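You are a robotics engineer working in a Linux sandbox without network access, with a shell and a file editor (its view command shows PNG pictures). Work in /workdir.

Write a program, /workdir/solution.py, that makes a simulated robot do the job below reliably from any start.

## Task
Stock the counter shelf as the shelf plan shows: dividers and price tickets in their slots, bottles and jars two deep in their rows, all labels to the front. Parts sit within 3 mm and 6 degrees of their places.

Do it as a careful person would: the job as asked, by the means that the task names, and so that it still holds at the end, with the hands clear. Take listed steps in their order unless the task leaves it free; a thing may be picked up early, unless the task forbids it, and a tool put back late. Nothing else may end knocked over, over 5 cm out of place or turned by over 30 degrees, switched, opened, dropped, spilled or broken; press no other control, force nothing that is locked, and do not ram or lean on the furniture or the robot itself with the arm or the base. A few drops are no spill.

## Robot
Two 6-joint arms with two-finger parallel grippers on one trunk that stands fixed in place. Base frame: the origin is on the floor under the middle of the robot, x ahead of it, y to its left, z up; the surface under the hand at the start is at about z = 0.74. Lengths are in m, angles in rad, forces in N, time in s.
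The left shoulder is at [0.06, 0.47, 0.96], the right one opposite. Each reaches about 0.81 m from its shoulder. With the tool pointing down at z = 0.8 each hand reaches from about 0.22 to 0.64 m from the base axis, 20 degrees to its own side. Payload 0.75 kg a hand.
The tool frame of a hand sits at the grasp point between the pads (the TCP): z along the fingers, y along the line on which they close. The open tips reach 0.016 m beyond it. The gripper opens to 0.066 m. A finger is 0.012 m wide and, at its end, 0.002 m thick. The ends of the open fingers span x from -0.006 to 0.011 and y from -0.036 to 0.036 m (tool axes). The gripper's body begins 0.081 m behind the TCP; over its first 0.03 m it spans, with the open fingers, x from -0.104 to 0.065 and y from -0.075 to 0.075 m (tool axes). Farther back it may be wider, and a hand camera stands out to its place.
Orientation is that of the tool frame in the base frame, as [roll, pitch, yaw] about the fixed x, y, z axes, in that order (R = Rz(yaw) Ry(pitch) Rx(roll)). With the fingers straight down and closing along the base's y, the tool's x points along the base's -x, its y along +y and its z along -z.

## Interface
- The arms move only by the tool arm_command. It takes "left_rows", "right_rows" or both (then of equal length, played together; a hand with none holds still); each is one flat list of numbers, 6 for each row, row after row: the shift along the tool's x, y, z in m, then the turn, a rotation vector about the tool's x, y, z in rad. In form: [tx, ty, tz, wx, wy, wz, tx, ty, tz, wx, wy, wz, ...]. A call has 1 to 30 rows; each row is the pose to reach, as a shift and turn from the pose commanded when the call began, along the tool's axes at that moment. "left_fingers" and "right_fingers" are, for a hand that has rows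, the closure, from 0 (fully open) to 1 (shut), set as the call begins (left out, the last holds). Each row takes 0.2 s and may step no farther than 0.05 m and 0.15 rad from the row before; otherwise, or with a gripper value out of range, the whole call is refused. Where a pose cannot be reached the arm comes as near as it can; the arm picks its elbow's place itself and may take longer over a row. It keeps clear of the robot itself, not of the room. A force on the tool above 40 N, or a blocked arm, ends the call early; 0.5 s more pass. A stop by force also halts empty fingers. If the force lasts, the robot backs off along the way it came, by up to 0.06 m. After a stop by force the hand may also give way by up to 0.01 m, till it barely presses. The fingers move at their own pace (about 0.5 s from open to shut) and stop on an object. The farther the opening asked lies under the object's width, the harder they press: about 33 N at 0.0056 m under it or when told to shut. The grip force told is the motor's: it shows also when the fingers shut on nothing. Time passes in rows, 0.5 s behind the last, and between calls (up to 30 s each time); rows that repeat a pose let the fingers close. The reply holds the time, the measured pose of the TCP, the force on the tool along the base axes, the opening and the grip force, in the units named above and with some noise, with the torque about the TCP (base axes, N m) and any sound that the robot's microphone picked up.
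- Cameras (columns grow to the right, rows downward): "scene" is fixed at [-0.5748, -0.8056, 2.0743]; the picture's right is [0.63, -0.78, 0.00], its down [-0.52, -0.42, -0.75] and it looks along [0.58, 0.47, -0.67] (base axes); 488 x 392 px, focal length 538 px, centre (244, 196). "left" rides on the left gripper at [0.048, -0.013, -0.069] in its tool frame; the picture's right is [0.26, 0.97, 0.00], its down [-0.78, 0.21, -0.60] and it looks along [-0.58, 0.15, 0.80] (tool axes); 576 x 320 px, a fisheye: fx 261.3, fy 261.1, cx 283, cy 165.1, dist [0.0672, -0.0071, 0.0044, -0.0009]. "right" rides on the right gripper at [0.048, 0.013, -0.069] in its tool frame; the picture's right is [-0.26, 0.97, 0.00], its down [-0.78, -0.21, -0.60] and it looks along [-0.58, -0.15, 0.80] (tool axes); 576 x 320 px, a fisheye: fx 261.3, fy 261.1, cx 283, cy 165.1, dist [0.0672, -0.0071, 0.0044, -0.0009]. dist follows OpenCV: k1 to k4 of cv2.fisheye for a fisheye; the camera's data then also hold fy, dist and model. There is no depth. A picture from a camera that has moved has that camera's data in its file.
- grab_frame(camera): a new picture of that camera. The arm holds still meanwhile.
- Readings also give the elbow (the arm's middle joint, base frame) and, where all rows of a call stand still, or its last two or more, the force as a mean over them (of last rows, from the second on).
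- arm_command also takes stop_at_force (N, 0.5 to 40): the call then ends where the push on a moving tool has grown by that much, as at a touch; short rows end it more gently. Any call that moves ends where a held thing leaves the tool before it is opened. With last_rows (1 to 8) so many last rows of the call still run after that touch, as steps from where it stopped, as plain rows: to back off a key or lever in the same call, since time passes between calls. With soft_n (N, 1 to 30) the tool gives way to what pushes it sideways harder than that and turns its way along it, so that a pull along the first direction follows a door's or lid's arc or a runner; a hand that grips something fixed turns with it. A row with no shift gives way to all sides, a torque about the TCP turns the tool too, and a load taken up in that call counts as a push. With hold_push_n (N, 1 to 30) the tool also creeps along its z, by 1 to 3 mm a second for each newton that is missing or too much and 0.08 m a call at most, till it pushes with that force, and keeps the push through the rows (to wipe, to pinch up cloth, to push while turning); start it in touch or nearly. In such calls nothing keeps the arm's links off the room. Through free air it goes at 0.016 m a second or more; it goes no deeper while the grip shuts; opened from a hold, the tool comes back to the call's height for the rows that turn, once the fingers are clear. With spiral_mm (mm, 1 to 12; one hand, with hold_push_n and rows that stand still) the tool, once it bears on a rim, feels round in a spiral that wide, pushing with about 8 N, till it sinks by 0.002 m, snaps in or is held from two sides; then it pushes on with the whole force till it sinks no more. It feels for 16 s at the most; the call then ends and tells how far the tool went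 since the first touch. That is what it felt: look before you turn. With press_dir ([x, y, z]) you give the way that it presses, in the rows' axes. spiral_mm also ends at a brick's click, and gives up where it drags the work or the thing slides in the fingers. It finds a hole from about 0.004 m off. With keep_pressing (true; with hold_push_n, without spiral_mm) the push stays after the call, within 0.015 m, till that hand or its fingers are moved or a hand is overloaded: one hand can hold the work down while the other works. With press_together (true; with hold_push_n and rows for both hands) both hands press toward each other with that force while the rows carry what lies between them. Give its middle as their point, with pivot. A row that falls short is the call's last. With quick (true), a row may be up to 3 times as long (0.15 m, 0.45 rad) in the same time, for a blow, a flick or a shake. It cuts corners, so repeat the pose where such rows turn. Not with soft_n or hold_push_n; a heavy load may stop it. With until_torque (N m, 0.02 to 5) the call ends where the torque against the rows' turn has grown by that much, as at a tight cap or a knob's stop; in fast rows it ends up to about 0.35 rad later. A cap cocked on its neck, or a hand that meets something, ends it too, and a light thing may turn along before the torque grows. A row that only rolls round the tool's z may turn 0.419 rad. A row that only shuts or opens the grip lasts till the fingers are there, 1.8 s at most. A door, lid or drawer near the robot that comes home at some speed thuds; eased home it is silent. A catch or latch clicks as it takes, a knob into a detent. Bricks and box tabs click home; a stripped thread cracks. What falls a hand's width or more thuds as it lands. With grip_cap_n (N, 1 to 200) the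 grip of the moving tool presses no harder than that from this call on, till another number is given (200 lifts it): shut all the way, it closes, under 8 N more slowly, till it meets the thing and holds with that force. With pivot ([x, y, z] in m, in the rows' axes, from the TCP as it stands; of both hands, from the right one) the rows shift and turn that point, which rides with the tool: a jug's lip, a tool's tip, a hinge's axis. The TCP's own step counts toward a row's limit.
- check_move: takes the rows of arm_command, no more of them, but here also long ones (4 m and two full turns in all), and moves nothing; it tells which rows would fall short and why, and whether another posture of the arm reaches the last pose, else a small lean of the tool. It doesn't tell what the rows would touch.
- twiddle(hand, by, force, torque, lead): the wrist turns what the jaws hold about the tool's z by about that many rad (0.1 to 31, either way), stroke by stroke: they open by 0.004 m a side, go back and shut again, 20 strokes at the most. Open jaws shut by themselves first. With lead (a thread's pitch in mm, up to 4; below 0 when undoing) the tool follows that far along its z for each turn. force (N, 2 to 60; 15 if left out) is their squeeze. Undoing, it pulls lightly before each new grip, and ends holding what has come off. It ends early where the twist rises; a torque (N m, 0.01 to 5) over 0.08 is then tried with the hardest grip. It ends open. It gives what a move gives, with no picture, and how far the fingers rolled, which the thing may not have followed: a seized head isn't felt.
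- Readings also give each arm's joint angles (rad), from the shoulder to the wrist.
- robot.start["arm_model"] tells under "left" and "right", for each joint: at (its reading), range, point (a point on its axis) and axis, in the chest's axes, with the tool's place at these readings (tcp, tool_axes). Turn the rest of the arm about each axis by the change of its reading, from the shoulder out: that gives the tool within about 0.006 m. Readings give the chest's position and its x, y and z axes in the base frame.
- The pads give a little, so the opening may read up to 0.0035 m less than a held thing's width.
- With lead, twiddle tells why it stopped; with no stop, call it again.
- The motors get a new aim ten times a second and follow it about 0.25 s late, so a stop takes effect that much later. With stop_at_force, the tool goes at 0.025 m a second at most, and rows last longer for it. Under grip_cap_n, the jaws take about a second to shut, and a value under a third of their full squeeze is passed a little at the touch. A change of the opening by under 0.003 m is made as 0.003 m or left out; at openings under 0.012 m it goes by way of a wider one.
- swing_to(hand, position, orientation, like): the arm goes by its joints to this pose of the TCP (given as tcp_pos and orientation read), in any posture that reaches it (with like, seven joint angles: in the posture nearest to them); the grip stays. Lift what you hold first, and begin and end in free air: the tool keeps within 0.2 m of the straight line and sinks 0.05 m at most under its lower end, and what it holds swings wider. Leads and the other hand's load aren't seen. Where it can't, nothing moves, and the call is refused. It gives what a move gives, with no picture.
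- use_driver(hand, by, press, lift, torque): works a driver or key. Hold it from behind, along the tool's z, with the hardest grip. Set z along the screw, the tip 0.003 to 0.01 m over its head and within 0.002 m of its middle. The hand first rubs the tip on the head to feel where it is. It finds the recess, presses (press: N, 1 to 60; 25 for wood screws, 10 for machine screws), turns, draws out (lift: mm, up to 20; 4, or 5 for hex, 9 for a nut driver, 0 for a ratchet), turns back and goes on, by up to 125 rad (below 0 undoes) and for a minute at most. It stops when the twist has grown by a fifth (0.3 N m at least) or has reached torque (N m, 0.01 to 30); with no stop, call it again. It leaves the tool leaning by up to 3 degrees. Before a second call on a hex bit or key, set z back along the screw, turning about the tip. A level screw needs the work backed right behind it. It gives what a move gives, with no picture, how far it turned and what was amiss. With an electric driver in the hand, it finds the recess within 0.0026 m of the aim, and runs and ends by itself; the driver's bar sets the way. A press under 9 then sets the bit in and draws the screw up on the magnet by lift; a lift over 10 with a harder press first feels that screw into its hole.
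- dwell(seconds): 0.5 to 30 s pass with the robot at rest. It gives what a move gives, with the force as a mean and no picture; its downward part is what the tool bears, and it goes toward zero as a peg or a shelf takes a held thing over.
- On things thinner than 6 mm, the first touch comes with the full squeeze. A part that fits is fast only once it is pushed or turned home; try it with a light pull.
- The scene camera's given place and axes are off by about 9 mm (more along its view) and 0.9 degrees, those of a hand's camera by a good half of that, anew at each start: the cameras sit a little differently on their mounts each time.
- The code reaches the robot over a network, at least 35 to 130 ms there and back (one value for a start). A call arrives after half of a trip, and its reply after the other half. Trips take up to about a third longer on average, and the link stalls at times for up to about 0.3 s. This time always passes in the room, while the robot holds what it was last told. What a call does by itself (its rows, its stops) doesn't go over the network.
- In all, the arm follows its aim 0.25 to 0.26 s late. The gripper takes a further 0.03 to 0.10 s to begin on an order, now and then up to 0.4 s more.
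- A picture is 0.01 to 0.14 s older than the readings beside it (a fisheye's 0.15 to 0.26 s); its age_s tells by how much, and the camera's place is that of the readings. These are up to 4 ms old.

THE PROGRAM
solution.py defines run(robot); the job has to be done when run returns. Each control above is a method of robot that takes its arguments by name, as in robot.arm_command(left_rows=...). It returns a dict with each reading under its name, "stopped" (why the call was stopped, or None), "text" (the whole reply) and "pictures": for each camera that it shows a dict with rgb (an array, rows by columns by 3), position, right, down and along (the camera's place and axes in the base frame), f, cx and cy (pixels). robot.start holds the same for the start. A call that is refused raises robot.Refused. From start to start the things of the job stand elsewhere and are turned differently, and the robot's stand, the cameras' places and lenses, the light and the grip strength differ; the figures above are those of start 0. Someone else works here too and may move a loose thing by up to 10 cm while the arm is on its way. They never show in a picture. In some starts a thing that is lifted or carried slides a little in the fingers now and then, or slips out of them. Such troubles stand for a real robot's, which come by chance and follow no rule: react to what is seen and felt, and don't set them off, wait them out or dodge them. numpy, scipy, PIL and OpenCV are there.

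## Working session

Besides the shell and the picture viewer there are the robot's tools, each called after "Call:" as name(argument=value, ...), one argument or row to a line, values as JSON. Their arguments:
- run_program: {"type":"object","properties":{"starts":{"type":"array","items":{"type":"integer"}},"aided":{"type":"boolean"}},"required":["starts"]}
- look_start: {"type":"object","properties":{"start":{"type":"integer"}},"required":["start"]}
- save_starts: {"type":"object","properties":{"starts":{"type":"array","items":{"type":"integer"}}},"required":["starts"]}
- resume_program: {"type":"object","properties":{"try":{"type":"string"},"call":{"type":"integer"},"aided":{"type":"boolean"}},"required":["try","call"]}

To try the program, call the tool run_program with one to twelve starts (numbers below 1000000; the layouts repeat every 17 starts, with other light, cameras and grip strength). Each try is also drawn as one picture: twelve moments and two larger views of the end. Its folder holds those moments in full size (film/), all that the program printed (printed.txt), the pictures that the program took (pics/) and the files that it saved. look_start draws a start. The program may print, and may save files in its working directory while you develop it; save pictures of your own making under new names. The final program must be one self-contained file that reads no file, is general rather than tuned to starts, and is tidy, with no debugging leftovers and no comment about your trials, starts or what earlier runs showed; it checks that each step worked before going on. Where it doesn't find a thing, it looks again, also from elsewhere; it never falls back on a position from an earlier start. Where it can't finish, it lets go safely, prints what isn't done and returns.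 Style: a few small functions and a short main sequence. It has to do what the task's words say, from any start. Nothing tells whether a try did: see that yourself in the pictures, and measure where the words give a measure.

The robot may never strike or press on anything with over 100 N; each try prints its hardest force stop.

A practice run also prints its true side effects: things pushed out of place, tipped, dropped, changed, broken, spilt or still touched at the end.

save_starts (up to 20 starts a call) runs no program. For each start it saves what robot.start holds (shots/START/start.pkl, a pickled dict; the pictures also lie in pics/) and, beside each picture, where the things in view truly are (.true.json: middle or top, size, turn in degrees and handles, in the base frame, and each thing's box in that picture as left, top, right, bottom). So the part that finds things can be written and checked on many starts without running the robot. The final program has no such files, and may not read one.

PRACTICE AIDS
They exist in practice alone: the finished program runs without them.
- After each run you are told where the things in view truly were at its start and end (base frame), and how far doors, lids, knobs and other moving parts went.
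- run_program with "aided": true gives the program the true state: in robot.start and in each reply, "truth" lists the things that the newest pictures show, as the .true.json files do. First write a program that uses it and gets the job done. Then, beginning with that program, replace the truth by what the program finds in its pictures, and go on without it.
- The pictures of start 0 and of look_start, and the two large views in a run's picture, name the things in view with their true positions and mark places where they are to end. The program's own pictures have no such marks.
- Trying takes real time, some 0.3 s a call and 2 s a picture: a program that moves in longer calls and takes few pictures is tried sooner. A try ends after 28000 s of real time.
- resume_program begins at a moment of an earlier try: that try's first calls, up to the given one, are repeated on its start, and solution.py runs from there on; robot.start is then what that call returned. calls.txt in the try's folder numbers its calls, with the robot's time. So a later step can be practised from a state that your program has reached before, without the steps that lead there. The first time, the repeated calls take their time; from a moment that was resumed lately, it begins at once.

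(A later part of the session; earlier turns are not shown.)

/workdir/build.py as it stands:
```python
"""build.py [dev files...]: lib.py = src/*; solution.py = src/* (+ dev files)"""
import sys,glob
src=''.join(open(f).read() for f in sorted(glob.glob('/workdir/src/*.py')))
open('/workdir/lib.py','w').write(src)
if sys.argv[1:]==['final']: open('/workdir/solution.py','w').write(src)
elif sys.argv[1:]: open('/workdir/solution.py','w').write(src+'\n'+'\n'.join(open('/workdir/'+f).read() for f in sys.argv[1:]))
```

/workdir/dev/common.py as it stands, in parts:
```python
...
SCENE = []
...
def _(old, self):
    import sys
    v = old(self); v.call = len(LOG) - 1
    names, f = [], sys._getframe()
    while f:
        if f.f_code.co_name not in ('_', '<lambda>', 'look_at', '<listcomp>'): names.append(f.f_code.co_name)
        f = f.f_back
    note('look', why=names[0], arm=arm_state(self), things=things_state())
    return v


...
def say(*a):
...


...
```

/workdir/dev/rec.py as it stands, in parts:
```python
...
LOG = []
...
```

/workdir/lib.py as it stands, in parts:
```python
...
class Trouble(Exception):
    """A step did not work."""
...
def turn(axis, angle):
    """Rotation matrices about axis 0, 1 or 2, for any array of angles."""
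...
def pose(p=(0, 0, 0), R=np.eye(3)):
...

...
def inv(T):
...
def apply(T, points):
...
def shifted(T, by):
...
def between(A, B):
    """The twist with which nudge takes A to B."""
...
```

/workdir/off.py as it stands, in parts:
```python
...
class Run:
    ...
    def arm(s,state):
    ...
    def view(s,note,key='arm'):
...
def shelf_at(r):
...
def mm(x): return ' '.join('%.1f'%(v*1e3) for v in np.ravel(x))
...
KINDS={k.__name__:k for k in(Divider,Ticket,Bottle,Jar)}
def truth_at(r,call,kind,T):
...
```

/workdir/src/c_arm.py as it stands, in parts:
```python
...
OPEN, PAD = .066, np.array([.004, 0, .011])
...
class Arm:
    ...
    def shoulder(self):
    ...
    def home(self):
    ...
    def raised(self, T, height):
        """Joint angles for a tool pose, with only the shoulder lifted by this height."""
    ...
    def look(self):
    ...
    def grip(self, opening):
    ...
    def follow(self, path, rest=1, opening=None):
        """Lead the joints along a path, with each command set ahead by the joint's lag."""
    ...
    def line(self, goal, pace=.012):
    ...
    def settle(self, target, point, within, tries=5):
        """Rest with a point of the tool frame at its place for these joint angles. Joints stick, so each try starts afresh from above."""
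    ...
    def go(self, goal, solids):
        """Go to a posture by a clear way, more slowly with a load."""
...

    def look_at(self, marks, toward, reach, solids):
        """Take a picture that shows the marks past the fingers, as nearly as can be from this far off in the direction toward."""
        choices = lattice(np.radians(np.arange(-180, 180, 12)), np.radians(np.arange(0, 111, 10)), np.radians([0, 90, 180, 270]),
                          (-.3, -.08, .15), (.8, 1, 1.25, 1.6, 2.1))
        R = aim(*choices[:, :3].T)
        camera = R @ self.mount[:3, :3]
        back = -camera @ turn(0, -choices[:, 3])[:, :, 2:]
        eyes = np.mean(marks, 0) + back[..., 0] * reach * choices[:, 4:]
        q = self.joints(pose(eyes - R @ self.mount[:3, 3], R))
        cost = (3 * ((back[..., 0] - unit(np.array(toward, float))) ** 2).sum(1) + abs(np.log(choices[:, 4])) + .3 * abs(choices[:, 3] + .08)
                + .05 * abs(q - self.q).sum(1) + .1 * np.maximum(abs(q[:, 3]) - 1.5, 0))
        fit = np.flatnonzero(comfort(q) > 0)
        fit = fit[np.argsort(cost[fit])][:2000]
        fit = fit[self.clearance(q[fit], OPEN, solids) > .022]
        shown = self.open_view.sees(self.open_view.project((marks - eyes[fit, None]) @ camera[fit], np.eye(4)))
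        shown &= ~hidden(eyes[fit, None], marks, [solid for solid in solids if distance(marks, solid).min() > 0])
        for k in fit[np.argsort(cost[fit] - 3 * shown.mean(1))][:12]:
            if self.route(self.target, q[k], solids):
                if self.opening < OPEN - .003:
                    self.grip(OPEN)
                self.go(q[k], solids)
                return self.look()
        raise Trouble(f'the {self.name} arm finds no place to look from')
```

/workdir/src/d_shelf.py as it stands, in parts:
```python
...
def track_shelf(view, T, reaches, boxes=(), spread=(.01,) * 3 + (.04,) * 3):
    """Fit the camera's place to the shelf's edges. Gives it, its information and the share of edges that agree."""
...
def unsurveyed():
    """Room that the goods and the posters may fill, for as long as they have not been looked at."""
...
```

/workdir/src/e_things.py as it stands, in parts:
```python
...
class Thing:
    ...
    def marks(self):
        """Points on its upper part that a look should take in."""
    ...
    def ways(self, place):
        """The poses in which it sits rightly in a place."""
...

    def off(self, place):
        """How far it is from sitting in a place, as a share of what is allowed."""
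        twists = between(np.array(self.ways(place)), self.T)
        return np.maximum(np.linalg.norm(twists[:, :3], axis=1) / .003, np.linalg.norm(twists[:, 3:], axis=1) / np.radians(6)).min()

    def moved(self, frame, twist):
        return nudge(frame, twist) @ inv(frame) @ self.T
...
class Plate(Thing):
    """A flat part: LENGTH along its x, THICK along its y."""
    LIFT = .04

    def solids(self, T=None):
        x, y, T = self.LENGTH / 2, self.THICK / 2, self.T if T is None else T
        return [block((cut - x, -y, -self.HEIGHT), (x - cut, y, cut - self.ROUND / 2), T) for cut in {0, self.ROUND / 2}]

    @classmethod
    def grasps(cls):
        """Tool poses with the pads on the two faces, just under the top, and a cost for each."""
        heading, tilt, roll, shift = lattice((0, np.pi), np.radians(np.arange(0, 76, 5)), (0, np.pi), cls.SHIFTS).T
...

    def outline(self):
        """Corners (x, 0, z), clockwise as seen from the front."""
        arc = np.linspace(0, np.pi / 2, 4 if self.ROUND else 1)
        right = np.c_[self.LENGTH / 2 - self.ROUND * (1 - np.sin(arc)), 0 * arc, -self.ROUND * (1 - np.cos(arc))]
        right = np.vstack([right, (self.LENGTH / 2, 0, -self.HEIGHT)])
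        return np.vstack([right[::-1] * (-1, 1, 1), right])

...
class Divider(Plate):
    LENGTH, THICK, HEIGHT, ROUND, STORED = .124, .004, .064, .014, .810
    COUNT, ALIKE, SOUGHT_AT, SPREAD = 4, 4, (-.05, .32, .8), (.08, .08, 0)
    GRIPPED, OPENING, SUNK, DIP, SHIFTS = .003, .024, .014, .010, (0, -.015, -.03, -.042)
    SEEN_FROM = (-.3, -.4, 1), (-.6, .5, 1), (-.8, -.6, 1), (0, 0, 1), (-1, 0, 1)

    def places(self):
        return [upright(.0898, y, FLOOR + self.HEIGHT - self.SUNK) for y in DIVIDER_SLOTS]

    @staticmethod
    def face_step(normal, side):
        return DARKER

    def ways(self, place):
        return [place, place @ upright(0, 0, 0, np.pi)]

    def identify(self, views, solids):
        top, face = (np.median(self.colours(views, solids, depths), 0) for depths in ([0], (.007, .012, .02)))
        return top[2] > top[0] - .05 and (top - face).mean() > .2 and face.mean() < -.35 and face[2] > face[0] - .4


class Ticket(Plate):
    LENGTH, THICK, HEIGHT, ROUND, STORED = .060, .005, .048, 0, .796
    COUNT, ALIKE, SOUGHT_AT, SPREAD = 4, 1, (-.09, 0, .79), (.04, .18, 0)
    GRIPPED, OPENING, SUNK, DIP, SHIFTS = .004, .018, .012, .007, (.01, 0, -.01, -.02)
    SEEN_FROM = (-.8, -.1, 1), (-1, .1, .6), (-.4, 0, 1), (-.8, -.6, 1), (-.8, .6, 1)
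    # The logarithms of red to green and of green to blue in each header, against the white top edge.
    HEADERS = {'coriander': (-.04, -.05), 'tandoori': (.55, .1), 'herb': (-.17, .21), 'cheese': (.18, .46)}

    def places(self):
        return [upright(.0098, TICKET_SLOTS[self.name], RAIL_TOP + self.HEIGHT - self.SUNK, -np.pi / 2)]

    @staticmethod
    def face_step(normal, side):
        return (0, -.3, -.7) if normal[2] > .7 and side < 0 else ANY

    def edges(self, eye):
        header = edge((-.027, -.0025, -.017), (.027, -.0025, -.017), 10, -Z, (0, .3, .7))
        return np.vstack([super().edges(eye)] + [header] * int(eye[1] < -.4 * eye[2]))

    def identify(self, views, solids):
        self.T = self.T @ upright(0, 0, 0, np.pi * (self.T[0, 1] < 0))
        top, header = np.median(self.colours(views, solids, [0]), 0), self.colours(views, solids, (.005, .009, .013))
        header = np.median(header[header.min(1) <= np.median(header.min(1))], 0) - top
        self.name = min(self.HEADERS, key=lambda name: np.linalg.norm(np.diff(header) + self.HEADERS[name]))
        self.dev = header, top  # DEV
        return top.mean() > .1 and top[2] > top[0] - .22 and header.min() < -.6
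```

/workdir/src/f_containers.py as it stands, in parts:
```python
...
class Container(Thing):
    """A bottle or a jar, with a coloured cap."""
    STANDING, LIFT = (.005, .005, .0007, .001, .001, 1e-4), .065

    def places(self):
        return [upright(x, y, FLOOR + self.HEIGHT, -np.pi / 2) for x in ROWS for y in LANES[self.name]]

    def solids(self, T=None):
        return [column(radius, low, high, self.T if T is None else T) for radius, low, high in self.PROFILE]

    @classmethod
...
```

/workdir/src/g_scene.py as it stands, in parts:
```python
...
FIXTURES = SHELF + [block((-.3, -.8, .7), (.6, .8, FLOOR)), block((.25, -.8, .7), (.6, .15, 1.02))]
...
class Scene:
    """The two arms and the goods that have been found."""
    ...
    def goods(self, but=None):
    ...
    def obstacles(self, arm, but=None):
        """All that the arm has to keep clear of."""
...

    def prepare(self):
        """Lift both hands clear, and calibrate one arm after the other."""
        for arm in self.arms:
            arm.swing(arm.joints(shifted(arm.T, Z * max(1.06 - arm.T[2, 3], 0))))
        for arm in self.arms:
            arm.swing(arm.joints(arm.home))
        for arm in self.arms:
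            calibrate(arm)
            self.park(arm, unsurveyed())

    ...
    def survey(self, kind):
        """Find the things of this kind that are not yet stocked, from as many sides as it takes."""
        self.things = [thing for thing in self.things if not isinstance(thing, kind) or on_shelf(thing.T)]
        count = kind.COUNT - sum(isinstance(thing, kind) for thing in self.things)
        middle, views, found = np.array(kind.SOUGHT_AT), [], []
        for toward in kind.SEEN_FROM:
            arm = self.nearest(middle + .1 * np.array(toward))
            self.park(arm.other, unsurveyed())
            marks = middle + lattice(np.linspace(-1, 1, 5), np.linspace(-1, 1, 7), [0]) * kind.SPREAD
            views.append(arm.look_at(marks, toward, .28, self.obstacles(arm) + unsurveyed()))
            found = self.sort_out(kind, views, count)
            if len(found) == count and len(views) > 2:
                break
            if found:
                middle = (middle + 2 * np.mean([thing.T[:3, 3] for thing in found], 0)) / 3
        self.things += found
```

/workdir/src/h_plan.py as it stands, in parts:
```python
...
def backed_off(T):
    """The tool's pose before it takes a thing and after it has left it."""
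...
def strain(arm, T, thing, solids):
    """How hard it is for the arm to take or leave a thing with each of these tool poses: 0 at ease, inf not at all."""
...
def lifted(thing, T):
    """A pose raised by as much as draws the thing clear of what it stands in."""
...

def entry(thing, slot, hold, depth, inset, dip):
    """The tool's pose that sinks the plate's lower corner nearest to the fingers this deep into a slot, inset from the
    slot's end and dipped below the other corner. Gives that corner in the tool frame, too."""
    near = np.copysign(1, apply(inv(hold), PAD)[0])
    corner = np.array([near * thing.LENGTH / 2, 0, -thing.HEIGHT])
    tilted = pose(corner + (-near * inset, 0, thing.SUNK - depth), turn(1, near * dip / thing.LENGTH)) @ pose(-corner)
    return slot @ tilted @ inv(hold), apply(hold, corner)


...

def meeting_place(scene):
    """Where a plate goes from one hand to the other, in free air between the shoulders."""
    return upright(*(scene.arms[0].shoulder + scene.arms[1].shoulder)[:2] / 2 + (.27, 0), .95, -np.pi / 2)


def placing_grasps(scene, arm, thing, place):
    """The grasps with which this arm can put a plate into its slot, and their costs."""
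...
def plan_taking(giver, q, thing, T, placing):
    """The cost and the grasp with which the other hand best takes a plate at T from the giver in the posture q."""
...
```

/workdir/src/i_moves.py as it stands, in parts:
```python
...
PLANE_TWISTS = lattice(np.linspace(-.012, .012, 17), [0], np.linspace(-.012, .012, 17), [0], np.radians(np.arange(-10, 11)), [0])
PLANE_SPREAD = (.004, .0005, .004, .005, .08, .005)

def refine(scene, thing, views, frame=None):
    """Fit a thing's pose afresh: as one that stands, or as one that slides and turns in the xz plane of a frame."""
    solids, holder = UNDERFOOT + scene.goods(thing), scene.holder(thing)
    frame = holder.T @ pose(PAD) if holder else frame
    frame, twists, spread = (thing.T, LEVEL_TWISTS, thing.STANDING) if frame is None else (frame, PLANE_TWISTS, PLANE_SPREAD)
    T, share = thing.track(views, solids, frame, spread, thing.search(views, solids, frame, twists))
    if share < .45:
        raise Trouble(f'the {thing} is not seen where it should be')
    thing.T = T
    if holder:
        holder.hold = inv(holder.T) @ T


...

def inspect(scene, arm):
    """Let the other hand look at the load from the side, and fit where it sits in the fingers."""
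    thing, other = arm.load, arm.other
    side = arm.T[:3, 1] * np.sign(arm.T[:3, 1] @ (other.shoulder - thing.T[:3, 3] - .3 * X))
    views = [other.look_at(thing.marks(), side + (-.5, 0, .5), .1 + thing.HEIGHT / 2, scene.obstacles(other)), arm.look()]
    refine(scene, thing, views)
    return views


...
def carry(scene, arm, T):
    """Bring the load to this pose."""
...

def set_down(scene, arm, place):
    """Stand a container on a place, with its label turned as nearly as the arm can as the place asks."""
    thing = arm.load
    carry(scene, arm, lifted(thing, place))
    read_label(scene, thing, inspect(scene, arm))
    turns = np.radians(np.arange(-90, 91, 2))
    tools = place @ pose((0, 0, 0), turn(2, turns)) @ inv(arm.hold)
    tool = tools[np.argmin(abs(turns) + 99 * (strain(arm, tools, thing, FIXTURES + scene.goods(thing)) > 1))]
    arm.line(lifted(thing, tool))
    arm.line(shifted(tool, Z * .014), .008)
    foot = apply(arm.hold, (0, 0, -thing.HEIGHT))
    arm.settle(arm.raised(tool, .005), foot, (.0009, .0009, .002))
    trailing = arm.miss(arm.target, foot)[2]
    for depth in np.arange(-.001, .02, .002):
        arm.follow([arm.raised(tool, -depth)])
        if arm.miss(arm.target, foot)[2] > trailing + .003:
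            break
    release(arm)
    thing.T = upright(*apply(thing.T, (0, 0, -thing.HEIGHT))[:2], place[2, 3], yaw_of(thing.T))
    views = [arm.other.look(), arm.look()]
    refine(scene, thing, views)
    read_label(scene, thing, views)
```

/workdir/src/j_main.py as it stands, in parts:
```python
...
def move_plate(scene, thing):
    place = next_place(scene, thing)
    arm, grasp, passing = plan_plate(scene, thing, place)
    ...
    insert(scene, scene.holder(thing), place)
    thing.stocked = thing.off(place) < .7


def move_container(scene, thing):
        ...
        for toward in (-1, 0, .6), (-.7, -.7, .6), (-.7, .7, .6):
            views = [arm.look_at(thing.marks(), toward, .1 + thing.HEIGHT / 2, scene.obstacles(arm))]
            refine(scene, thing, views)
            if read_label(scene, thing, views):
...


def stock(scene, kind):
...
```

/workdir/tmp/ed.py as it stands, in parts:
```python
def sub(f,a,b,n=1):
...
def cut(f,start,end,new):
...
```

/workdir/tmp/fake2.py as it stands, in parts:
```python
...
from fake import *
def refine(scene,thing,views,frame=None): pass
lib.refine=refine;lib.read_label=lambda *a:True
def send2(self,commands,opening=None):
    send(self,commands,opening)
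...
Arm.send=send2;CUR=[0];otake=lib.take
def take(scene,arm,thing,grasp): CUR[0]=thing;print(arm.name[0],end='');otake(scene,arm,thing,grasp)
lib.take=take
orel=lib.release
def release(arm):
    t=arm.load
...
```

View /workdir/runs/012_start10/film.png

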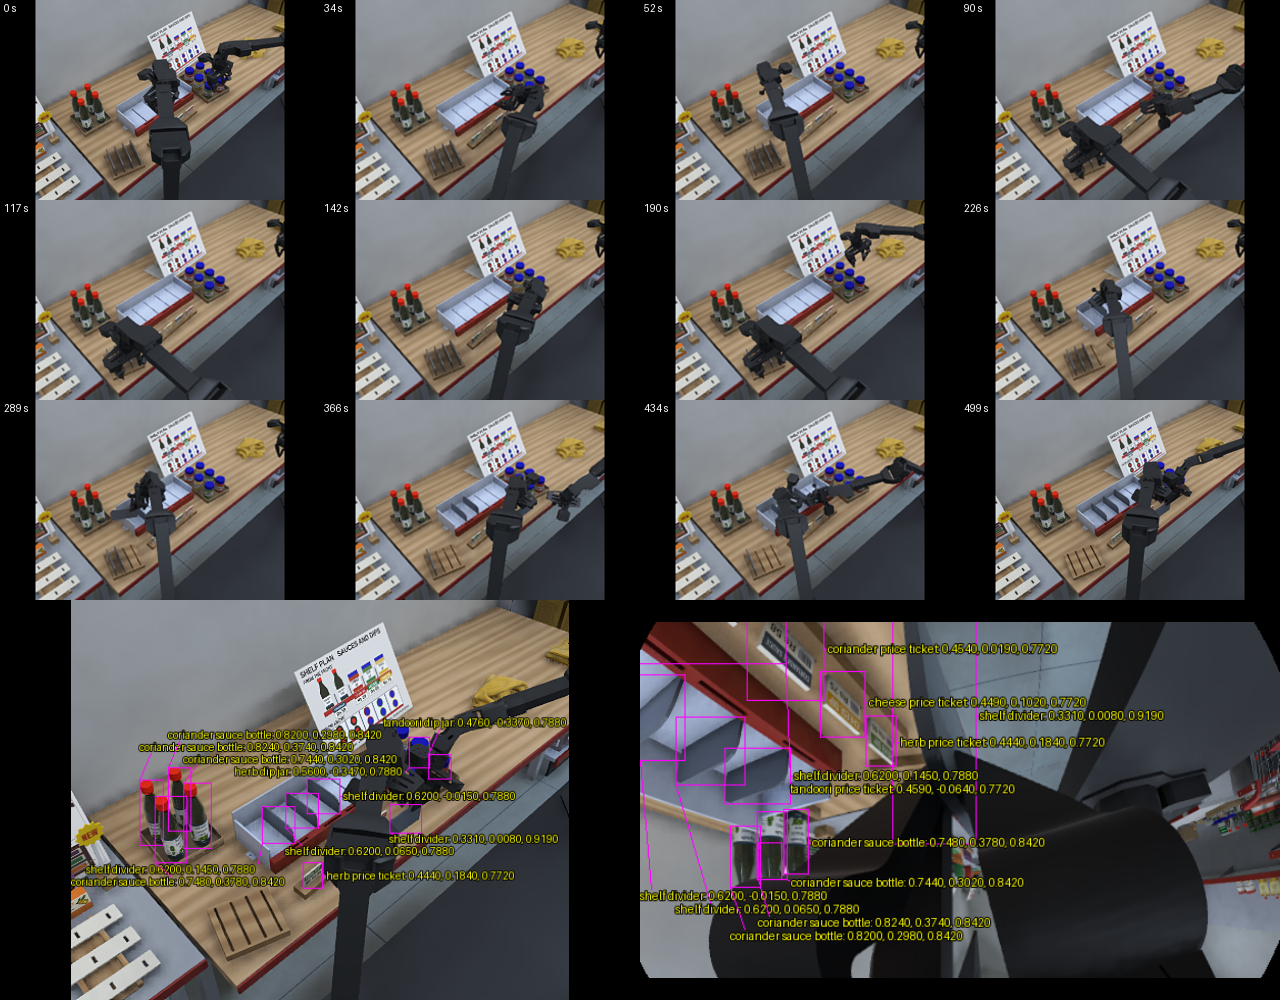

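```bash
cd /workdir && cat tmp/ed.py && python3 - <<'E'
import sys;sys.path.insert(0,'tmp')
from ed import *
cut('src/h_plan.py','def entry(','def meeting_place','''def entry(arm, thing, slot, hold, depth, inset=.003, aside=-.003, dip=1, lean=1):
    """The tool's pose that sinks one lower corner of a plate this deep into a slot, inset from the slot's end and aside from
    its wall. The plate dips at the end nearer to the fingers and leans toward the shoulder. Gives the corner in the tool frame, too."""
    near, side = np.copysign(1, [apply(inv(hold), PAD)[0], apply(inv(slot), arm.shoulder)[1]])
    corner = np.array([near * thing.LENGTH / 2, side * thing.THICK / 2, -thing.HEIGHT])
    R = turn(0, -side * lean * thing.LEAN) @ turn(1, near * dip * thing.DIP)
    return slot @ pose(corner + (-near * inset, side * aside, thing.SUNK - depth), R) @ pose(-corner) @ inv(hold), apply(hold, corner)


def slot_strain(scene, arm, thing, slot, grasps):
    entering = np.array([entry(arm, thing, slot, inv(grasp), 0)[0] for grasp in grasps])
    return np.maximum(*(strain(arm, T, thing, FIXTURES + scene.goods(thing)) for T in (slot @ grasps, entering)))


''')
sub('src/e_things.py',".003, .024, .014, .010, (0,",".003, .024, .014, .08, (0,")
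sub('src/e_things.py',".004, .018, .012, .007, (.01,",".004, .018, .012, .12, (.01,")
sub('src/e_things.py','''    LIFT = .04
''','''    LIFT, LEAN, HELD = .04, .21, (.004, .0005, .004, .005, .08, .005)
''')
sub('src/f_containers.py',"STANDING, LIFT = (.005, .005, .0007, .001, .001, 1e-4), .065","STANDING, HELD, LIFT = (.005, .005, .0007, .001, .001, 1e-4), (.004, .0015, .004, .02, .08, .001), .065")
sub('src/g_scene.py','''    def prepare(self):''','''    def anchored(self, view):
        """The view with its camera's place corrected by the shelf's edges, if enough of them show."""
        T, _, share = track_shelf(view, view.T, (5, 3, 2, 2), self.goods() + view.screens, (.0015,) * 3 + (.005,) * 3)
        if share > .6:
            view.T = T
        return view

    def prepare(self):''')
cut('src/i_moves.py','PLANE_SPREAD =','\n\ndef refine','')
sub('src/i_moves.py','PLANE_TWISTS, PLANE_SPREAD)','PLANE_TWISTS, thing.HELD)')
cut('src/i_moves.py','def inspect(','def take(','''def look_again(scene, thing, arm):
    """Pictures of a thing in or under this hand: the other hand's, and its own unless that shows the thing edge-on."""
    return [scene.anchored(hand.look()) for hand in (arm.other, arm)[:1 if isinstance(thing, Plate) else 2]]


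def inspect(scene, arm):
    """Let the other hand look at the load from the side, and fit where it sits in the fingers."""
    thing, other = arm.load, arm.other
    side = arm.T[:3, 1] * np.sign(arm.T[:3, 1] @ (other.shoulder - thing.T[:3, 3] - .3 * X))
    other.face(thing.marks(), side + (-.5, 0, .5), .1 + thing.HEIGHT / 2, scene.obstacles(other))
    views = look_again(scene, thing, arm)
    refine(scene, thing, views)
    return views


''')
sub('src/c_arm.py','''    def look_at(self, marks, toward, reach, solids):
        """Take a picture that shows the marks''','''    def face(self, marks, toward, reach, solids):
        """Go where the camera shows the marks''')
sub('src/c_arm.py','''                self.go(q[k], solids)
                return self.look()
''','''                return self.go(q[k], solids)
''')
sub('src/g_scene.py','''            views.append(arm.look_at(marks, toward, .28, self.obstacles(arm) + unsurveyed()))
''','''            arm.face(marks, toward, .28, self.obstacles(arm) + unsurveyed())
            views.append(arm.look())
''')
sub('src/j_main.py','''            views = [arm.look_at(thing.marks(), toward, .1 + thing.HEIGHT / 2, scene.obstacles(arm))]
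''','''            arm.face(thing.marks(), toward, .1 + thing.HEIGHT / 2, scene.obstacles(arm))
            views = [arm.look()]
''')
cut('src/i_moves.py','def release(','def set_down(','''def release(arm, away=None):
    """Open a hand and draw it back, or shift it by away."""
    thing, arm.load, T = arm.load, None, arm.tool(arm.target)
    arm.grip(thing.OPENING)
    arm.line(backed_off(T) if away is None else shifted(T, away), .008)


def hand_over(scene, giver, place):
    """Pass a plate to the other hand, which takes it as suits its slot."""
    thing, taker = giver.load, giver.other
    carry(scene, giver, meeting_place(scene))
    inspect(scene, giver)
    cost, grasp = plan_taking(giver, giver.q, thing, thing.T, placing_grasps(scene, taker, thing, place))
    if cost == np.inf:
        raise Trouble(f'the {taker.name} hand cannot take the {thing} over')
    take(scene, taker, thing, grasp)
    release(giver, .08 * giver.side * Y + .015 * Z)


def slide_in(arm, slot):
    """Rest the plate's lowest corner over a slot, sweep it sideways till it drops in, stand the plate upright,
    draw it to the slot's end, lay it level and push it home."""
    thing = arm.load
    tool, corner = entry(arm, thing, slot, arm.hold, 0)
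    arm.line(shifted(tool, Z * .01))
    arm.settle(arm.raised(tool, .003), corner, (.0015, .0015, .002), 3)
    arm.follow([arm.raised(tool, height) for height in (.001, -.001, -.003, -.004)])
    for step in (.006, .003, .006, 1, 1), (.008, .003, .001, 1, 0), (.008, -.003, 0, 1, 0), (.009, -.002, 0, 0, 0), (thing.SUNK + .005, 0, 0, 0, 0):
        arm.line(entry(arm, thing, slot, arm.hold, *step)[0], .003)


def insert(scene, arm, place):
    """Put the plate that a hand holds into its slot."""
    thing = arm.load
    slot = min(thing.ways(place), key=lambda slot: slot_strain(scene, arm, thing, slot, inv(arm.hold)[None])[0])
    for _ in range(4):
        carry(scene, arm, lifted(thing, slot))
        inspect(scene, arm)
        slide_in(arm, slot)
        refine(scene, thing, look_again(scene, thing, arm))
        if thing.off(place) < 2:
            release(arm)
            return refine(scene, thing, look_again(scene, thing, arm), thing.T)
        arm.line(lifted(thing, arm.tool(arm.target)), .005)
    raise Trouble(f'the {thing} does not go into its slot')


''')
sub('src/i_moves.py',"    views = [arm.other.look(), arm.look()]\n    refine(scene, thing, views)\n    read_label","    views = look_again(scene, thing, arm)\n    refine(scene, thing, views)\n    read_label")
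sub('src/e_things.py','''    def outline(self):''','''    def off(self, place):
        """How far it is from sitting in a slot, as a share of what is allowed; the slot itself guides it sideways and lengthwise."""
        twist = min(between(np.array(self.ways(place)), self.T), key=np.linalg.norm)
        return abs(twist / (.008, .008, .004, .2, .1, .1)).max()

    def outline(self):''')
sub('src/i_moves.py',"if thing.off(place) < 2:","if thing.off(place) < 1:")
E
cat > dev/ins1.py <<'E'
def true_now(robot, thing):
    L = [t for t in LOG[-1][2].get('truth', []) if type(thing).__name__.lower() in t['name']]
    B = inv(SCENE[0].arms[0].base); c = apply(B, apply(thing.T, (0, 0, -thing.HEIGHT / 2)))
    t = min(L, key=lambda t: np.linalg.norm(np.array(t['centre']) - c))
    return t


def insert(scene, arm, place):
    thing = arm.load
    slot = min(thing.ways(place), key=lambda slot: slot_strain(scene, arm, thing, slot, inv(arm.hold)[None])[0])
    side = np.copysign(1, apply(inv(slot), arm.shoulder)[1]); out = []
    k = sum(t.stocked for t in scene.things)
    for off in [(0, 2), (0, -2), (2, 0), (0, 0)] if k % 2 else [(0, 3.5), (0, -3.5), (-2, 0), (0, 0)]:
        carry(scene, arm, lifted(thing, slot))
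        inspect(scene, arm)
        slide_in(arm, slot @ pose((off[0] / 1e3, side * off[1] / 1e3, 0)))
        refine(scene, thing, look_again(scene, thing, arm))
        t = true_now(arm.robot, thing)
        say('off', off, t['centre'], t.get('tilt'), '%.2f' % thing.off(place))
        out.append(int(round((t['centre'][2] - place[2, 3] + thing.HEIGHT / 2) * 1e3)))
        if off != (0, 0):
            arm.line(lifted(thing, arm.tool(arm.target)), .005)
    print(type(thing).__name__[0], arm.name[0], out, end='; ')
    if thing.off(place) > 1.3: raise Trouble('not in')
    release(arm)
    refine(scene, thing, look_again(scene, thing, arm), thing.T)


@recorded
def run(robot):
    scene = Scene(robot)
    scene.prepare()
    for kind in Divider, Ticket, Bottle, Jar:
        scene.survey(kind)
    for kind in Divider, Ticket:
        stock(scene, kind)
E
sed -i 's/thing.stocked = thing.off(place) < .7/thing.stocked = thing.off(place) < (1 if isinstance(thing, Plate) else .7)/' src/j_main.py
cat tmp/fake2.py | head -80
```

```text
def sub(f,a,b,n=1):
    f='/workdir/'+f;s=open(f).read(); assert a in s,(f,a); open(f,'w').write(s.replace(a,b,n))
def cut(f,start,end,new):
    "replace from start up to (not including) end; end None = end of file"
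    f='/workdir/'+f;s=open(f).read();i=s.index(start);j=len(s) if end is None else s.index(end,i+1);open(f,'w').write(s[:i]+new+s[j:])
"whole flow on the kinematic fake, with perception stubbed"
from fake import *
def refine(scene,thing,views,frame=None): pass
lib.refine=refine;lib.read_label=lambda *a:True
def send2(self,commands,opening=None):
    send(self,commands,opening)
    if opening==0: self.opening=CUR[0].GRIPPED
    if self.load and isinstance(self.load,Container) and self.load.T[2,3]-self.load.HEIGHT<FLOOR-1e-4 and on_shelf(self.load.T):
        self.q=self.q-np.eye(6)[1]*(FLOOR-self.load.T[2,3]+self.load.HEIGHT)/np.hypot(*(self.T[:2,3]-self.shoulder[:2]));self.load.T=self.T@self.hold
Arm.send=send2;CUR=[0];otake=lib.take
def take(scene,arm,thing,grasp): CUR[0]=thing;print(arm.name[0],end='');otake(scene,arm,thing,grasp)
lib.take=take
orel=lib.release
def release(arm):
    t=arm.load
    if isinstance(t,Plate) and not arm.other.load: t.T=shifted(t.T,Z*.004)
    orel(arm)
lib.release=release
for L in ([int(a) for a in sys.argv[1:]] or SH):
    sc,th=make(L);sc.things=th;t=time.time();print('L',L,end=': ')
    try:
        for kind in Divider,Ticket,Bottle,Jar: stock(sc,kind);print(end=' ')
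    except Trouble as e:
        import traceback;print(e,[f.name for f in traceback.extract_tb(e.__traceback__)][2:],CUR[0],CUR[0].T[:3,3])
    print(sum(x.stocked for x in th),len(th),'rows',sc.arms[0].robot.n,'%.0fs'%(time.time()-t),flush=True)
```

```bash
cd /workdir && export OMP_NUM_THREADS=1 OPENBLAS_NUM_THREADS=1 && cat tmp/fake.py | head -50; python3 - <<'E'
import sys;sys.path.insert(0,'tmp')
from ed import *
sub('tmp/fake2.py','''def release(arm):
    t=arm.load
    if isinstance(t,Plate) and not arm.other.load: t.T=shifted(t.T,Z*.004)
    orel(arm)
lib.release=release
''','''oslide=lib.slide_in
def slide_in(arm,slot):
    oslide(arm,slot);arm.line(slot@inv(arm.hold))
lib.slide_in=slide_in
Scene.anchored=lambda s,v:v
''')
E
sed -i "s/if f.f_code.co_name not in ('_', '<lambda>', 'look_at', '<listcomp>')/if f.f_code.co_name not in ('_', '<lambda>', 'look_again', '<listcomp>')/" dev/common.py
python3 build.py dev/rec.py dev/common.py dev/ins1.py; cd tmp; (timeout 560 python3 fake2.py 0 1 2 3 4 5 6 7 > f0.txt 2>&1 &  timeout 560 python3 fake2.py 8 9 10 11 12 13 14 15 16 > f1.txt 2>&1; wait); cat f0.txt f1.txt
```

```text
"kinematic fake robot: no pictures"
import sys;sys.path.insert(0,'/workdir')
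from off import *
import lib,time
SH={0:(433,-27),1:(425,27),2:(428,-123),3:(432,69),4:(478,-123),5:(433,80),7:(477,-76),9:(432,74),10:(531,19),11:(532,31),13:(431,-77),14:(432,-21),16:(438,-75)}
SH.update({6:(426,21),8:(473,-29),12:(485,-21),15:(430,74)});SH=dict(sorted(SH.items()))
_r=Run('011_start2');OV={h:_r.view(_r.tagged('look',h)[-1]) for h in('left','right')}
class Fake:
    Refused=ValueError
    def __init__(s): s.start=pickle.load(open('/workdir/shots/0/start.pkl','rb'));s.n=0
def send(self,commands,opening=None):
    assert not np.isnan(commands).any()
    self.robot.n+=len(commands);self.command=commands[-1];self.q=self.target
    if opening is not None: self.opening=opening
    if self.load: self.load.T=self.T@self.hold
def swing(self,q): self.q=self.command=self.target=q
Arm.send=send;Arm.swing=swing;Arm.look=lambda s:s.T@s.mount
def make(layout):
    sc=Scene(Fake());B=upright(-SH[layout][0]/1e3,-SH[layout][1]/1e3,0)
    for a in sc.arms: a.base=B;a.open_view=OV[a.name];a.swing(a.joints(a.home))
    th=[]
    for t in truth(layout):
        k=[c for c in(Divider,Ticket,Bottle,Jar) if c.__name__.lower() in t['name']][0]
        T=B@upright(*t['centre'][:2],k.STORED,np.radians(t['yaw']))
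        th.append(k(T,None if k is Divider else t['name'].split()[0]))
    J=[t for t in th if isinstance(t,Jar)];g=lambda n:sorted([t for t in J if t.name==n],key=lambda t:t.T[0,3])
    if len(J)==4:
        step=g('cheese')[0].T[:3,3]-g('herb')[0].T[:3,3]
        th+=[Jar(shifted(g('cheese')[0].T,step)@upright(0,0,0,-.8),'tandoori'),Jar(shifted(g('herb')[1].T,step),'cheese')]
    return sc,th
if __name__=='__main__':
  for L in SH:
    sc,th=make(L);t=time.time()
    for kind in Ticket,Divider,Bottle,Jar:
        middle=np.mean([x.T[:3,3] for x in th if isinstance(x,kind)],0);print(kind.__name__[0],(middle*1e3).round().astype(int)[:2],end=' ')
        for toward in kind.SEEN_FROM:
            arm=sc.nearest(middle+.1*np.array(toward));sc.park(arm.other)
            try:
                T=arm.look_at(middle+lattice(np.linspace(-1,1,5),np.linspace(-1,1,7),[0])*kind.SPREAD,toward,.28,sc.obstacles(arm)+unsurveyed());d=T[:3,3]-middle
                print('%d/%d'%(np.linalg.norm(d)*100,np.degrees(np.arccos(unit(d)@unit(np.array(toward))))),end=' ')
            except Trouble as e: print('X',end=' ')
    print(L,sc.arms[0].robot.n,'%.1fs'%(time.time()-t))
_go=Arm.go
def go(self,goal,solids):
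    try: _go(self,goal,solids)
    except Trouble:
        load=self.load.solids(self.hold) if self.load else ()
        print('\n   ',self.target.round(2),goal.round(2),(self.clearance(np.array([self.target,goal]),self.opening,solids,load)*1e3).round(1),end=' ');raise
Arm.go=go
L 0: lllrlr rlrr llll rrrrrr 18 18 rows 3830 29s
L 1: llllr llrr llll rrrrrr 18 18 rows 3587 29s
L 2: llrlrlr rrrr llll rrrrrr 18 18 rows 4220 29s
L 3: llllr lrll llll rrrrrr 18 18 rows 3763 28s
L 4: llrlrlr rrrr llll rrrrrr 18 18 rows 4042 27s
L 5: llll llrl llll rrrrrr 18 18 rows 3598 28s
L 6: lllrlr rlrr llll rrrrrr 18 18 rows 3930 34s
L 7: llrlrlr rrlr llll rrrrrr 18 18 rows 3949 31s
L 8: lllrlr rlrr llll rrrrrr 18 18 rows 3693 28s
L 9: llll lrll llll rrrrrr 18 18 rows 3528 25s
L 10: lllrlr lrrll llll rrrrrr 18 18 rows 4170 28s
L 11: lllrlr llrlr llll rrrrrr 18 18 rows 4098 27s
L 12: lllrlr rlrr llll rrrrrr 18 18 rows 3776 28s
L 13: lllrlr rlrr llll rrrrrr 18 18 rows 3834 28s
L 14: lllrlr rrlr llll rrrrrr 18 18 rows 3951 31s
L 15: llll lrll llll rrrrrr 18 18 rows 3410 28s
L 16: lllrlr rrlr lll rrrrr 16 16 rows 3522 24s
```

Call:
run_program(
  starts=[3,10,2],
  aided=true,
)

```text
start 3: the program ran to its end; ended at 360 s after 139 calls; force stops 0; side effects: promo divider is still touched; picture: runs/013_start3/film.png
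truly, at the start (base frame, m): shelf divider middle [0.418, 0.458, 0.778], turned 0.0 degrees; shelf divider middle [0.417, 0.42, 0.778], turned 0.0 degrees; shelf divider middle [0.417, 0.382, 0.778], turned 0.0 degrees; shelf divider middle [0.417, 0.344, 0.778], turned 0.0 degrees; herb price ticket middle [0.308, 0.169, 0.772], turned -75.0 degrees; cheese price ticket middle [0.329, 0.088, 0.772], turned -75.0 degrees; coriander price ticket middle [0.35, 0.008, 0.772], turned -75.0 degrees; tandoori price ticket middle [0.371, -0.072, 0.772], turned -75.0 degrees; coriander sauce bottle middle [0.565, 0.456, 0.842], turned -63.0 degrees; coriander sauce bottle middle [0.555, 0.381, 0.842], turned -108.0 degrees; coriander sauce bottle middle [0.64, 0.446, 0.842], turned -148.0 degrees; coriander sauce bottle middle [0.63, 0.371, 0.842], turned -78.0 degrees; herb dip jar middle [0.407, -0.211, 0.788], turned -139.0 degrees; tandoori dip jar middle [0.379, -0.29, 0.788], turned -94.0 degrees; cheese dip jar middle [0.487, -0.238, 0.788], turned -69.0 degrees; herb dip jar middle [0.459, -0.318, 0.788], turned -104.0 degrees
truly, at the end (base frame, m): shelf divider middle [0.417, 0.458, 0.778], turned 0.0 degrees; shelf divider middle [0.417, 0.42, 0.778], turned 0.0 degrees; shelf divider middle [0.417, 0.382, 0.778], turned 0.0 degrees; shelf divider middle [0.52, 0.194, 0.795], turned 0.0 degrees; herb price ticket middle [0.308, 0.169, 0.772], turned -75.0 degrees; cheese price ticket middle [0.329, 0.088, 0.772], turned -75.0 degrees; coriander price ticket middle [0.35, 0.008, 0.772], turned -75.0 degrees; tandoori price ticket middle [0.371, -0.072, 0.772], turned -75.0 degrees; coriander sauce bottle middle [0.565, 0.456, 0.842], turned -63.0 degrees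; coriander sauce bottle middle [0.555, 0.381, 0.842], turned -108.0 degrees; coriander sauce bottle middle [0.64, 0.446, 0.842], turned -148.0 degrees; coriander sauce bottle middle [0.63, 0.371, 0.842], turned -78.0 degrees; herb dip jar middle [0.407, -0.211, 0.788], turned -139.0 degrees; tandoori dip jar middle [0.379, -0.29, 0.788], turned -94.0 degrees; cheese dip jar middle [0.487, -0.238, 0.788], turned -69.0 degrees; herb dip jar middle [0.459, -0.318, 0.788], turned -104.0 degrees
D l [0, 14, 0, 7]; <run_path>.Trouble: not in

start 10: the program ran to its end; ended at 297 s after 112 calls; force stops 0; side effects: promo divider is still touched; picture: runs/013_start10/film.png
truly, at the start (base frame, m): shelf divider middle [0.477, 0.423, 0.778], turned -16.0 degrees; shelf divider middle [0.466, 0.387, 0.778], turned -16.0 degrees; shelf divider middle [0.455, 0.35, 0.778], turned -16.0 degrees; shelf divider middle [0.445, 0.314, 0.778], turned -16.0 degrees; herb price ticket middle [0.444, 0.184, 0.772], turned -87.0 degrees; cheese price ticket middle [0.449, 0.102, 0.772], turned -87.0 degrees; coriander price ticket middle [0.454, 0.019, 0.772], turned -87.0 degrees; tandoori price ticket middle [0.459, -0.064, 0.772], turned -87.0 degrees; coriander sauce bottle middle [0.748, 0.378, 0.842], turned -58.0 degrees; coriander sauce bottle middle [0.744, 0.302, 0.842], turned -103.0 degrees; coriander sauce bottle middle [0.824, 0.374, 0.842], turned -143.0 degrees; coriander sauce bottle middle [0.82, 0.298, 0.842], turned -73.0 degrees; herb dip jar middle [0.486, -0.253, 0.788], turned -127.0 degrees; tandoori dip jar middle [0.476, -0.337, 0.788], turned -82.0 degrees; cheese dip jar middle [0.57, -0.264, 0.788], turned -57.0 degrees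; herb dip jar middle [0.56, -0.347, 0.788], turned -92.0 degrees
truly, at the end (base frame, m): shelf divider middle [0.477, 0.423, 0.778], turned -16.0 degrees; shelf divider middle [0.466, 0.387, 0.778], turned -16.0 degrees; shelf divider middle [0.455, 0.35, 0.778], turned -16.0 degrees; shelf divider middle [0.62, 0.151, 0.805], turned 179.0 degrees; herb price ticket middle [0.444, 0.184, 0.772], turned -87.0 degrees; cheese price ticket middle [0.449, 0.102, 0.772], turned -87.0 degrees; coriander price ticket middle [0.454, 0.019, 0.772], turned -87.0 degrees; tandoori price ticket middle [0.459, -0.064, 0.772], turned -87.0 degrees; coriander sauce bottle middle [0.748, 0.378, 0.842], turned -58.0 degrees; coriander sauce bottle middle [0.744, 0.302, 0.842], turned -103.0 degrees; coriander sauce bottle middle [0.824, 0.374, 0.842], turned -143.0 degrees; coriander sauce bottle middle [0.82, 0.298, 0.842], turned -73.0 degrees; herb dip jar middle [0.486, -0.253, 0.788], turned -127.0 degrees; tandoori dip jar middle [0.476, -0.337, 0.788], turned -82.0 degrees; cheese dip jar middle [0.57, -0.264, 0.788], turned -57.0 degrees; herb dip jar middle [0.56, -0.347, 0.788], turned -92.0 degrees
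<run_path>.Trouble: the left arm does not reach that far

start 2: the program ran to its end; ended at 867 s after 328 calls; force stops 0; side effects: promo divider is still touched; picture: runs/013_start2/film.png
truly, at the start (base frame, m): shelf divider middle [0.362, 0.271, 0.778], turned -6.0 degrees; shelf divider middle [0.358, 0.233, 0.778], turned -6.0 degrees; shelf divider middle [0.354, 0.195, 0.778], turned -6.0 degrees; shelf divider middle [0.35, 0.158, 0.778], turned -6.0 degrees; herb price ticket middle [0.359, -0.047, 0.772], turned -90.0 degrees; cheese price ticket middle [0.359, -0.13, 0.772], turned -90.0 degrees; coriander price ticket middle [0.358, -0.213, 0.772], turned -90.0 degrees; tandoori price ticket middle [0.358, -0.296, 0.772], turned -90.0 degrees; coriander sauce bottle middle [0.614, 0.132, 0.842], turned -22.0 degrees; coriander sauce bottle middle [0.656, 0.068, 0.842], turned -67.0 degrees; coriander sauce bottle middle [0.678, 0.173, 0.842], turned -107.0 degrees; coriander sauce bottle middle [0.72, 0.11, 0.842], turned -37.0 degrees; herb dip jar middle [0.405, -0.483, 0.788], turned -104.0 degrees; tandoori dip jar middle [0.427, -0.563, 0.788], turned -59.0 degrees; cheese dip jar middle [0.487, -0.46, 0.788], turned -34.0 degrees; herb dip jar middle [0.509, -0.541, 0.788], turned -69.0 degrees
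truly, at the end (base frame, m): shelf divider middle [0.521, -0.164, 0.794], turned 180.0 degrees; shelf divider middle [0.52, -0.085, 0.788], turned -180.0 degrees; shelf divider middle [0.52, -0.005, 0.788], turned 0.0 degrees; shelf divider middle [0.349, 0.159, 0.778], turned -6.0 degrees; herb price ticket middle [0.359, -0.047, 0.772], turned -90.0 degrees; cheese price ticket middle [0.359, -0.13, 0.772], turned -90.0 degrees; coriander price ticket middle [0.358, -0.213, 0.772], turned -90.0 degrees; tandoori price ticket middle [0.358, -0.296, 0.772], turned -90.0 degrees; coriander sauce bottle middle [0.614, 0.132, 0.842], turned -22.0 degrees; coriander sauce bottle middle [0.656, 0.068, 0.842], turned -67.0 degrees; coriander sauce bottle middle [0.678, 0.173, 0.842], turned -107.0 degrees; coriander sauce bottle middle [0.72, 0.11, 0.842], turned -37.0 degrees; herb dip jar middle [0.405, -0.483, 0.788], turned -104.0 degrees; tandoori dip jar middle [0.427, -0.563, 0.788], turned -59.0 degrees; cheese dip jar middle [0.487, -0.46, 0.788], turned -34.0 degrees; herb dip jar middle [0.509, -0.541, 0.788], turned -69.0 degrees
D l [0, 0, 2, 1]; D r [0, 14, 7, 0]; D r [0, 1, 2, 6]; <run_path>.Trouble: not in
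```

```bash
cd /workdir && python3 tl.py 013_start3 78 | cut -c1-110;  python3 tl.py 013_start10 78 | cut -c1-110; cat > tmp/i1.py <<'E'
import sys;sys.path.insert(0,'/workdir')
from off import *
r=Run(sys.argv[1]);a,b=map(int,sys.argv[2:4]);sh=shelf_at(r)
arm=None
for n in r.notes:
    c=n['call']
    if n['tag']=='settle': arm=r.arm(n['arm'])
    if n['tag']=='follow' and a<=c<=b and n['load'] and arm and arm.name==n['name']:
        k=KINDS[n['load']];T=arm.tool(n['q'])@arm.hold;G=arm.tool(n['target'])@arm.hold
        bot=lambda T:apply(T,(0,0,-k.HEIGHT));t=truth_at(r,c,n['load'],T)
        f=r.log[c][2].get(arm.name+'_force')
        print(c,'goal',mm(bot(G)),'is',mm(bot(T)-bot(G)),'| true mid',mm(np.array(t[2]['centre'])-(*sh,0)),'err',mm(t[0]),'tilt',t[2].get('tilt'),f,''.join('-+'[int(h>0)] for h in n['heading']))
E
python3 tmp/i1.py 013_start3 85 140
```

```text
Traceback (most recent call last):
  File "/workdir/tl.py", line 4, in <module>
    r=Run(sys.argv[1]);a,b=[int(x) for x in sys.argv[2:4]] or (0,99999)
                       ^^^
ValueError: not enough values to unpack (expected 2, got 1)
Traceback (most recent call last):
  File "/workdir/tl.py", line 4, in <module>
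    r=Run(sys.argv[1]);a,b=[int(x) for x in sys.argv[2:4]] or (0,99999)
                       ^^^
ValueError: not enough values to unpack (expected 2, got 1)
Traceback (most recent call last):
  File "/workdir/tmp/i1.py", line 9, in <module>
    k=KINDS[n['load']];T=arm.tool(n['q'])@arm.hold;G=arm.tool(n['target'])@arm.hold
                         ~~~~~~~~~~~~~~~~^~~~~~~~~
ValueError: matmul: Input operand 1 does not have enough dimensions (has 0, gufunc core with signature (n?,k),(k,m?)->(n?,m?) requires 1)
```

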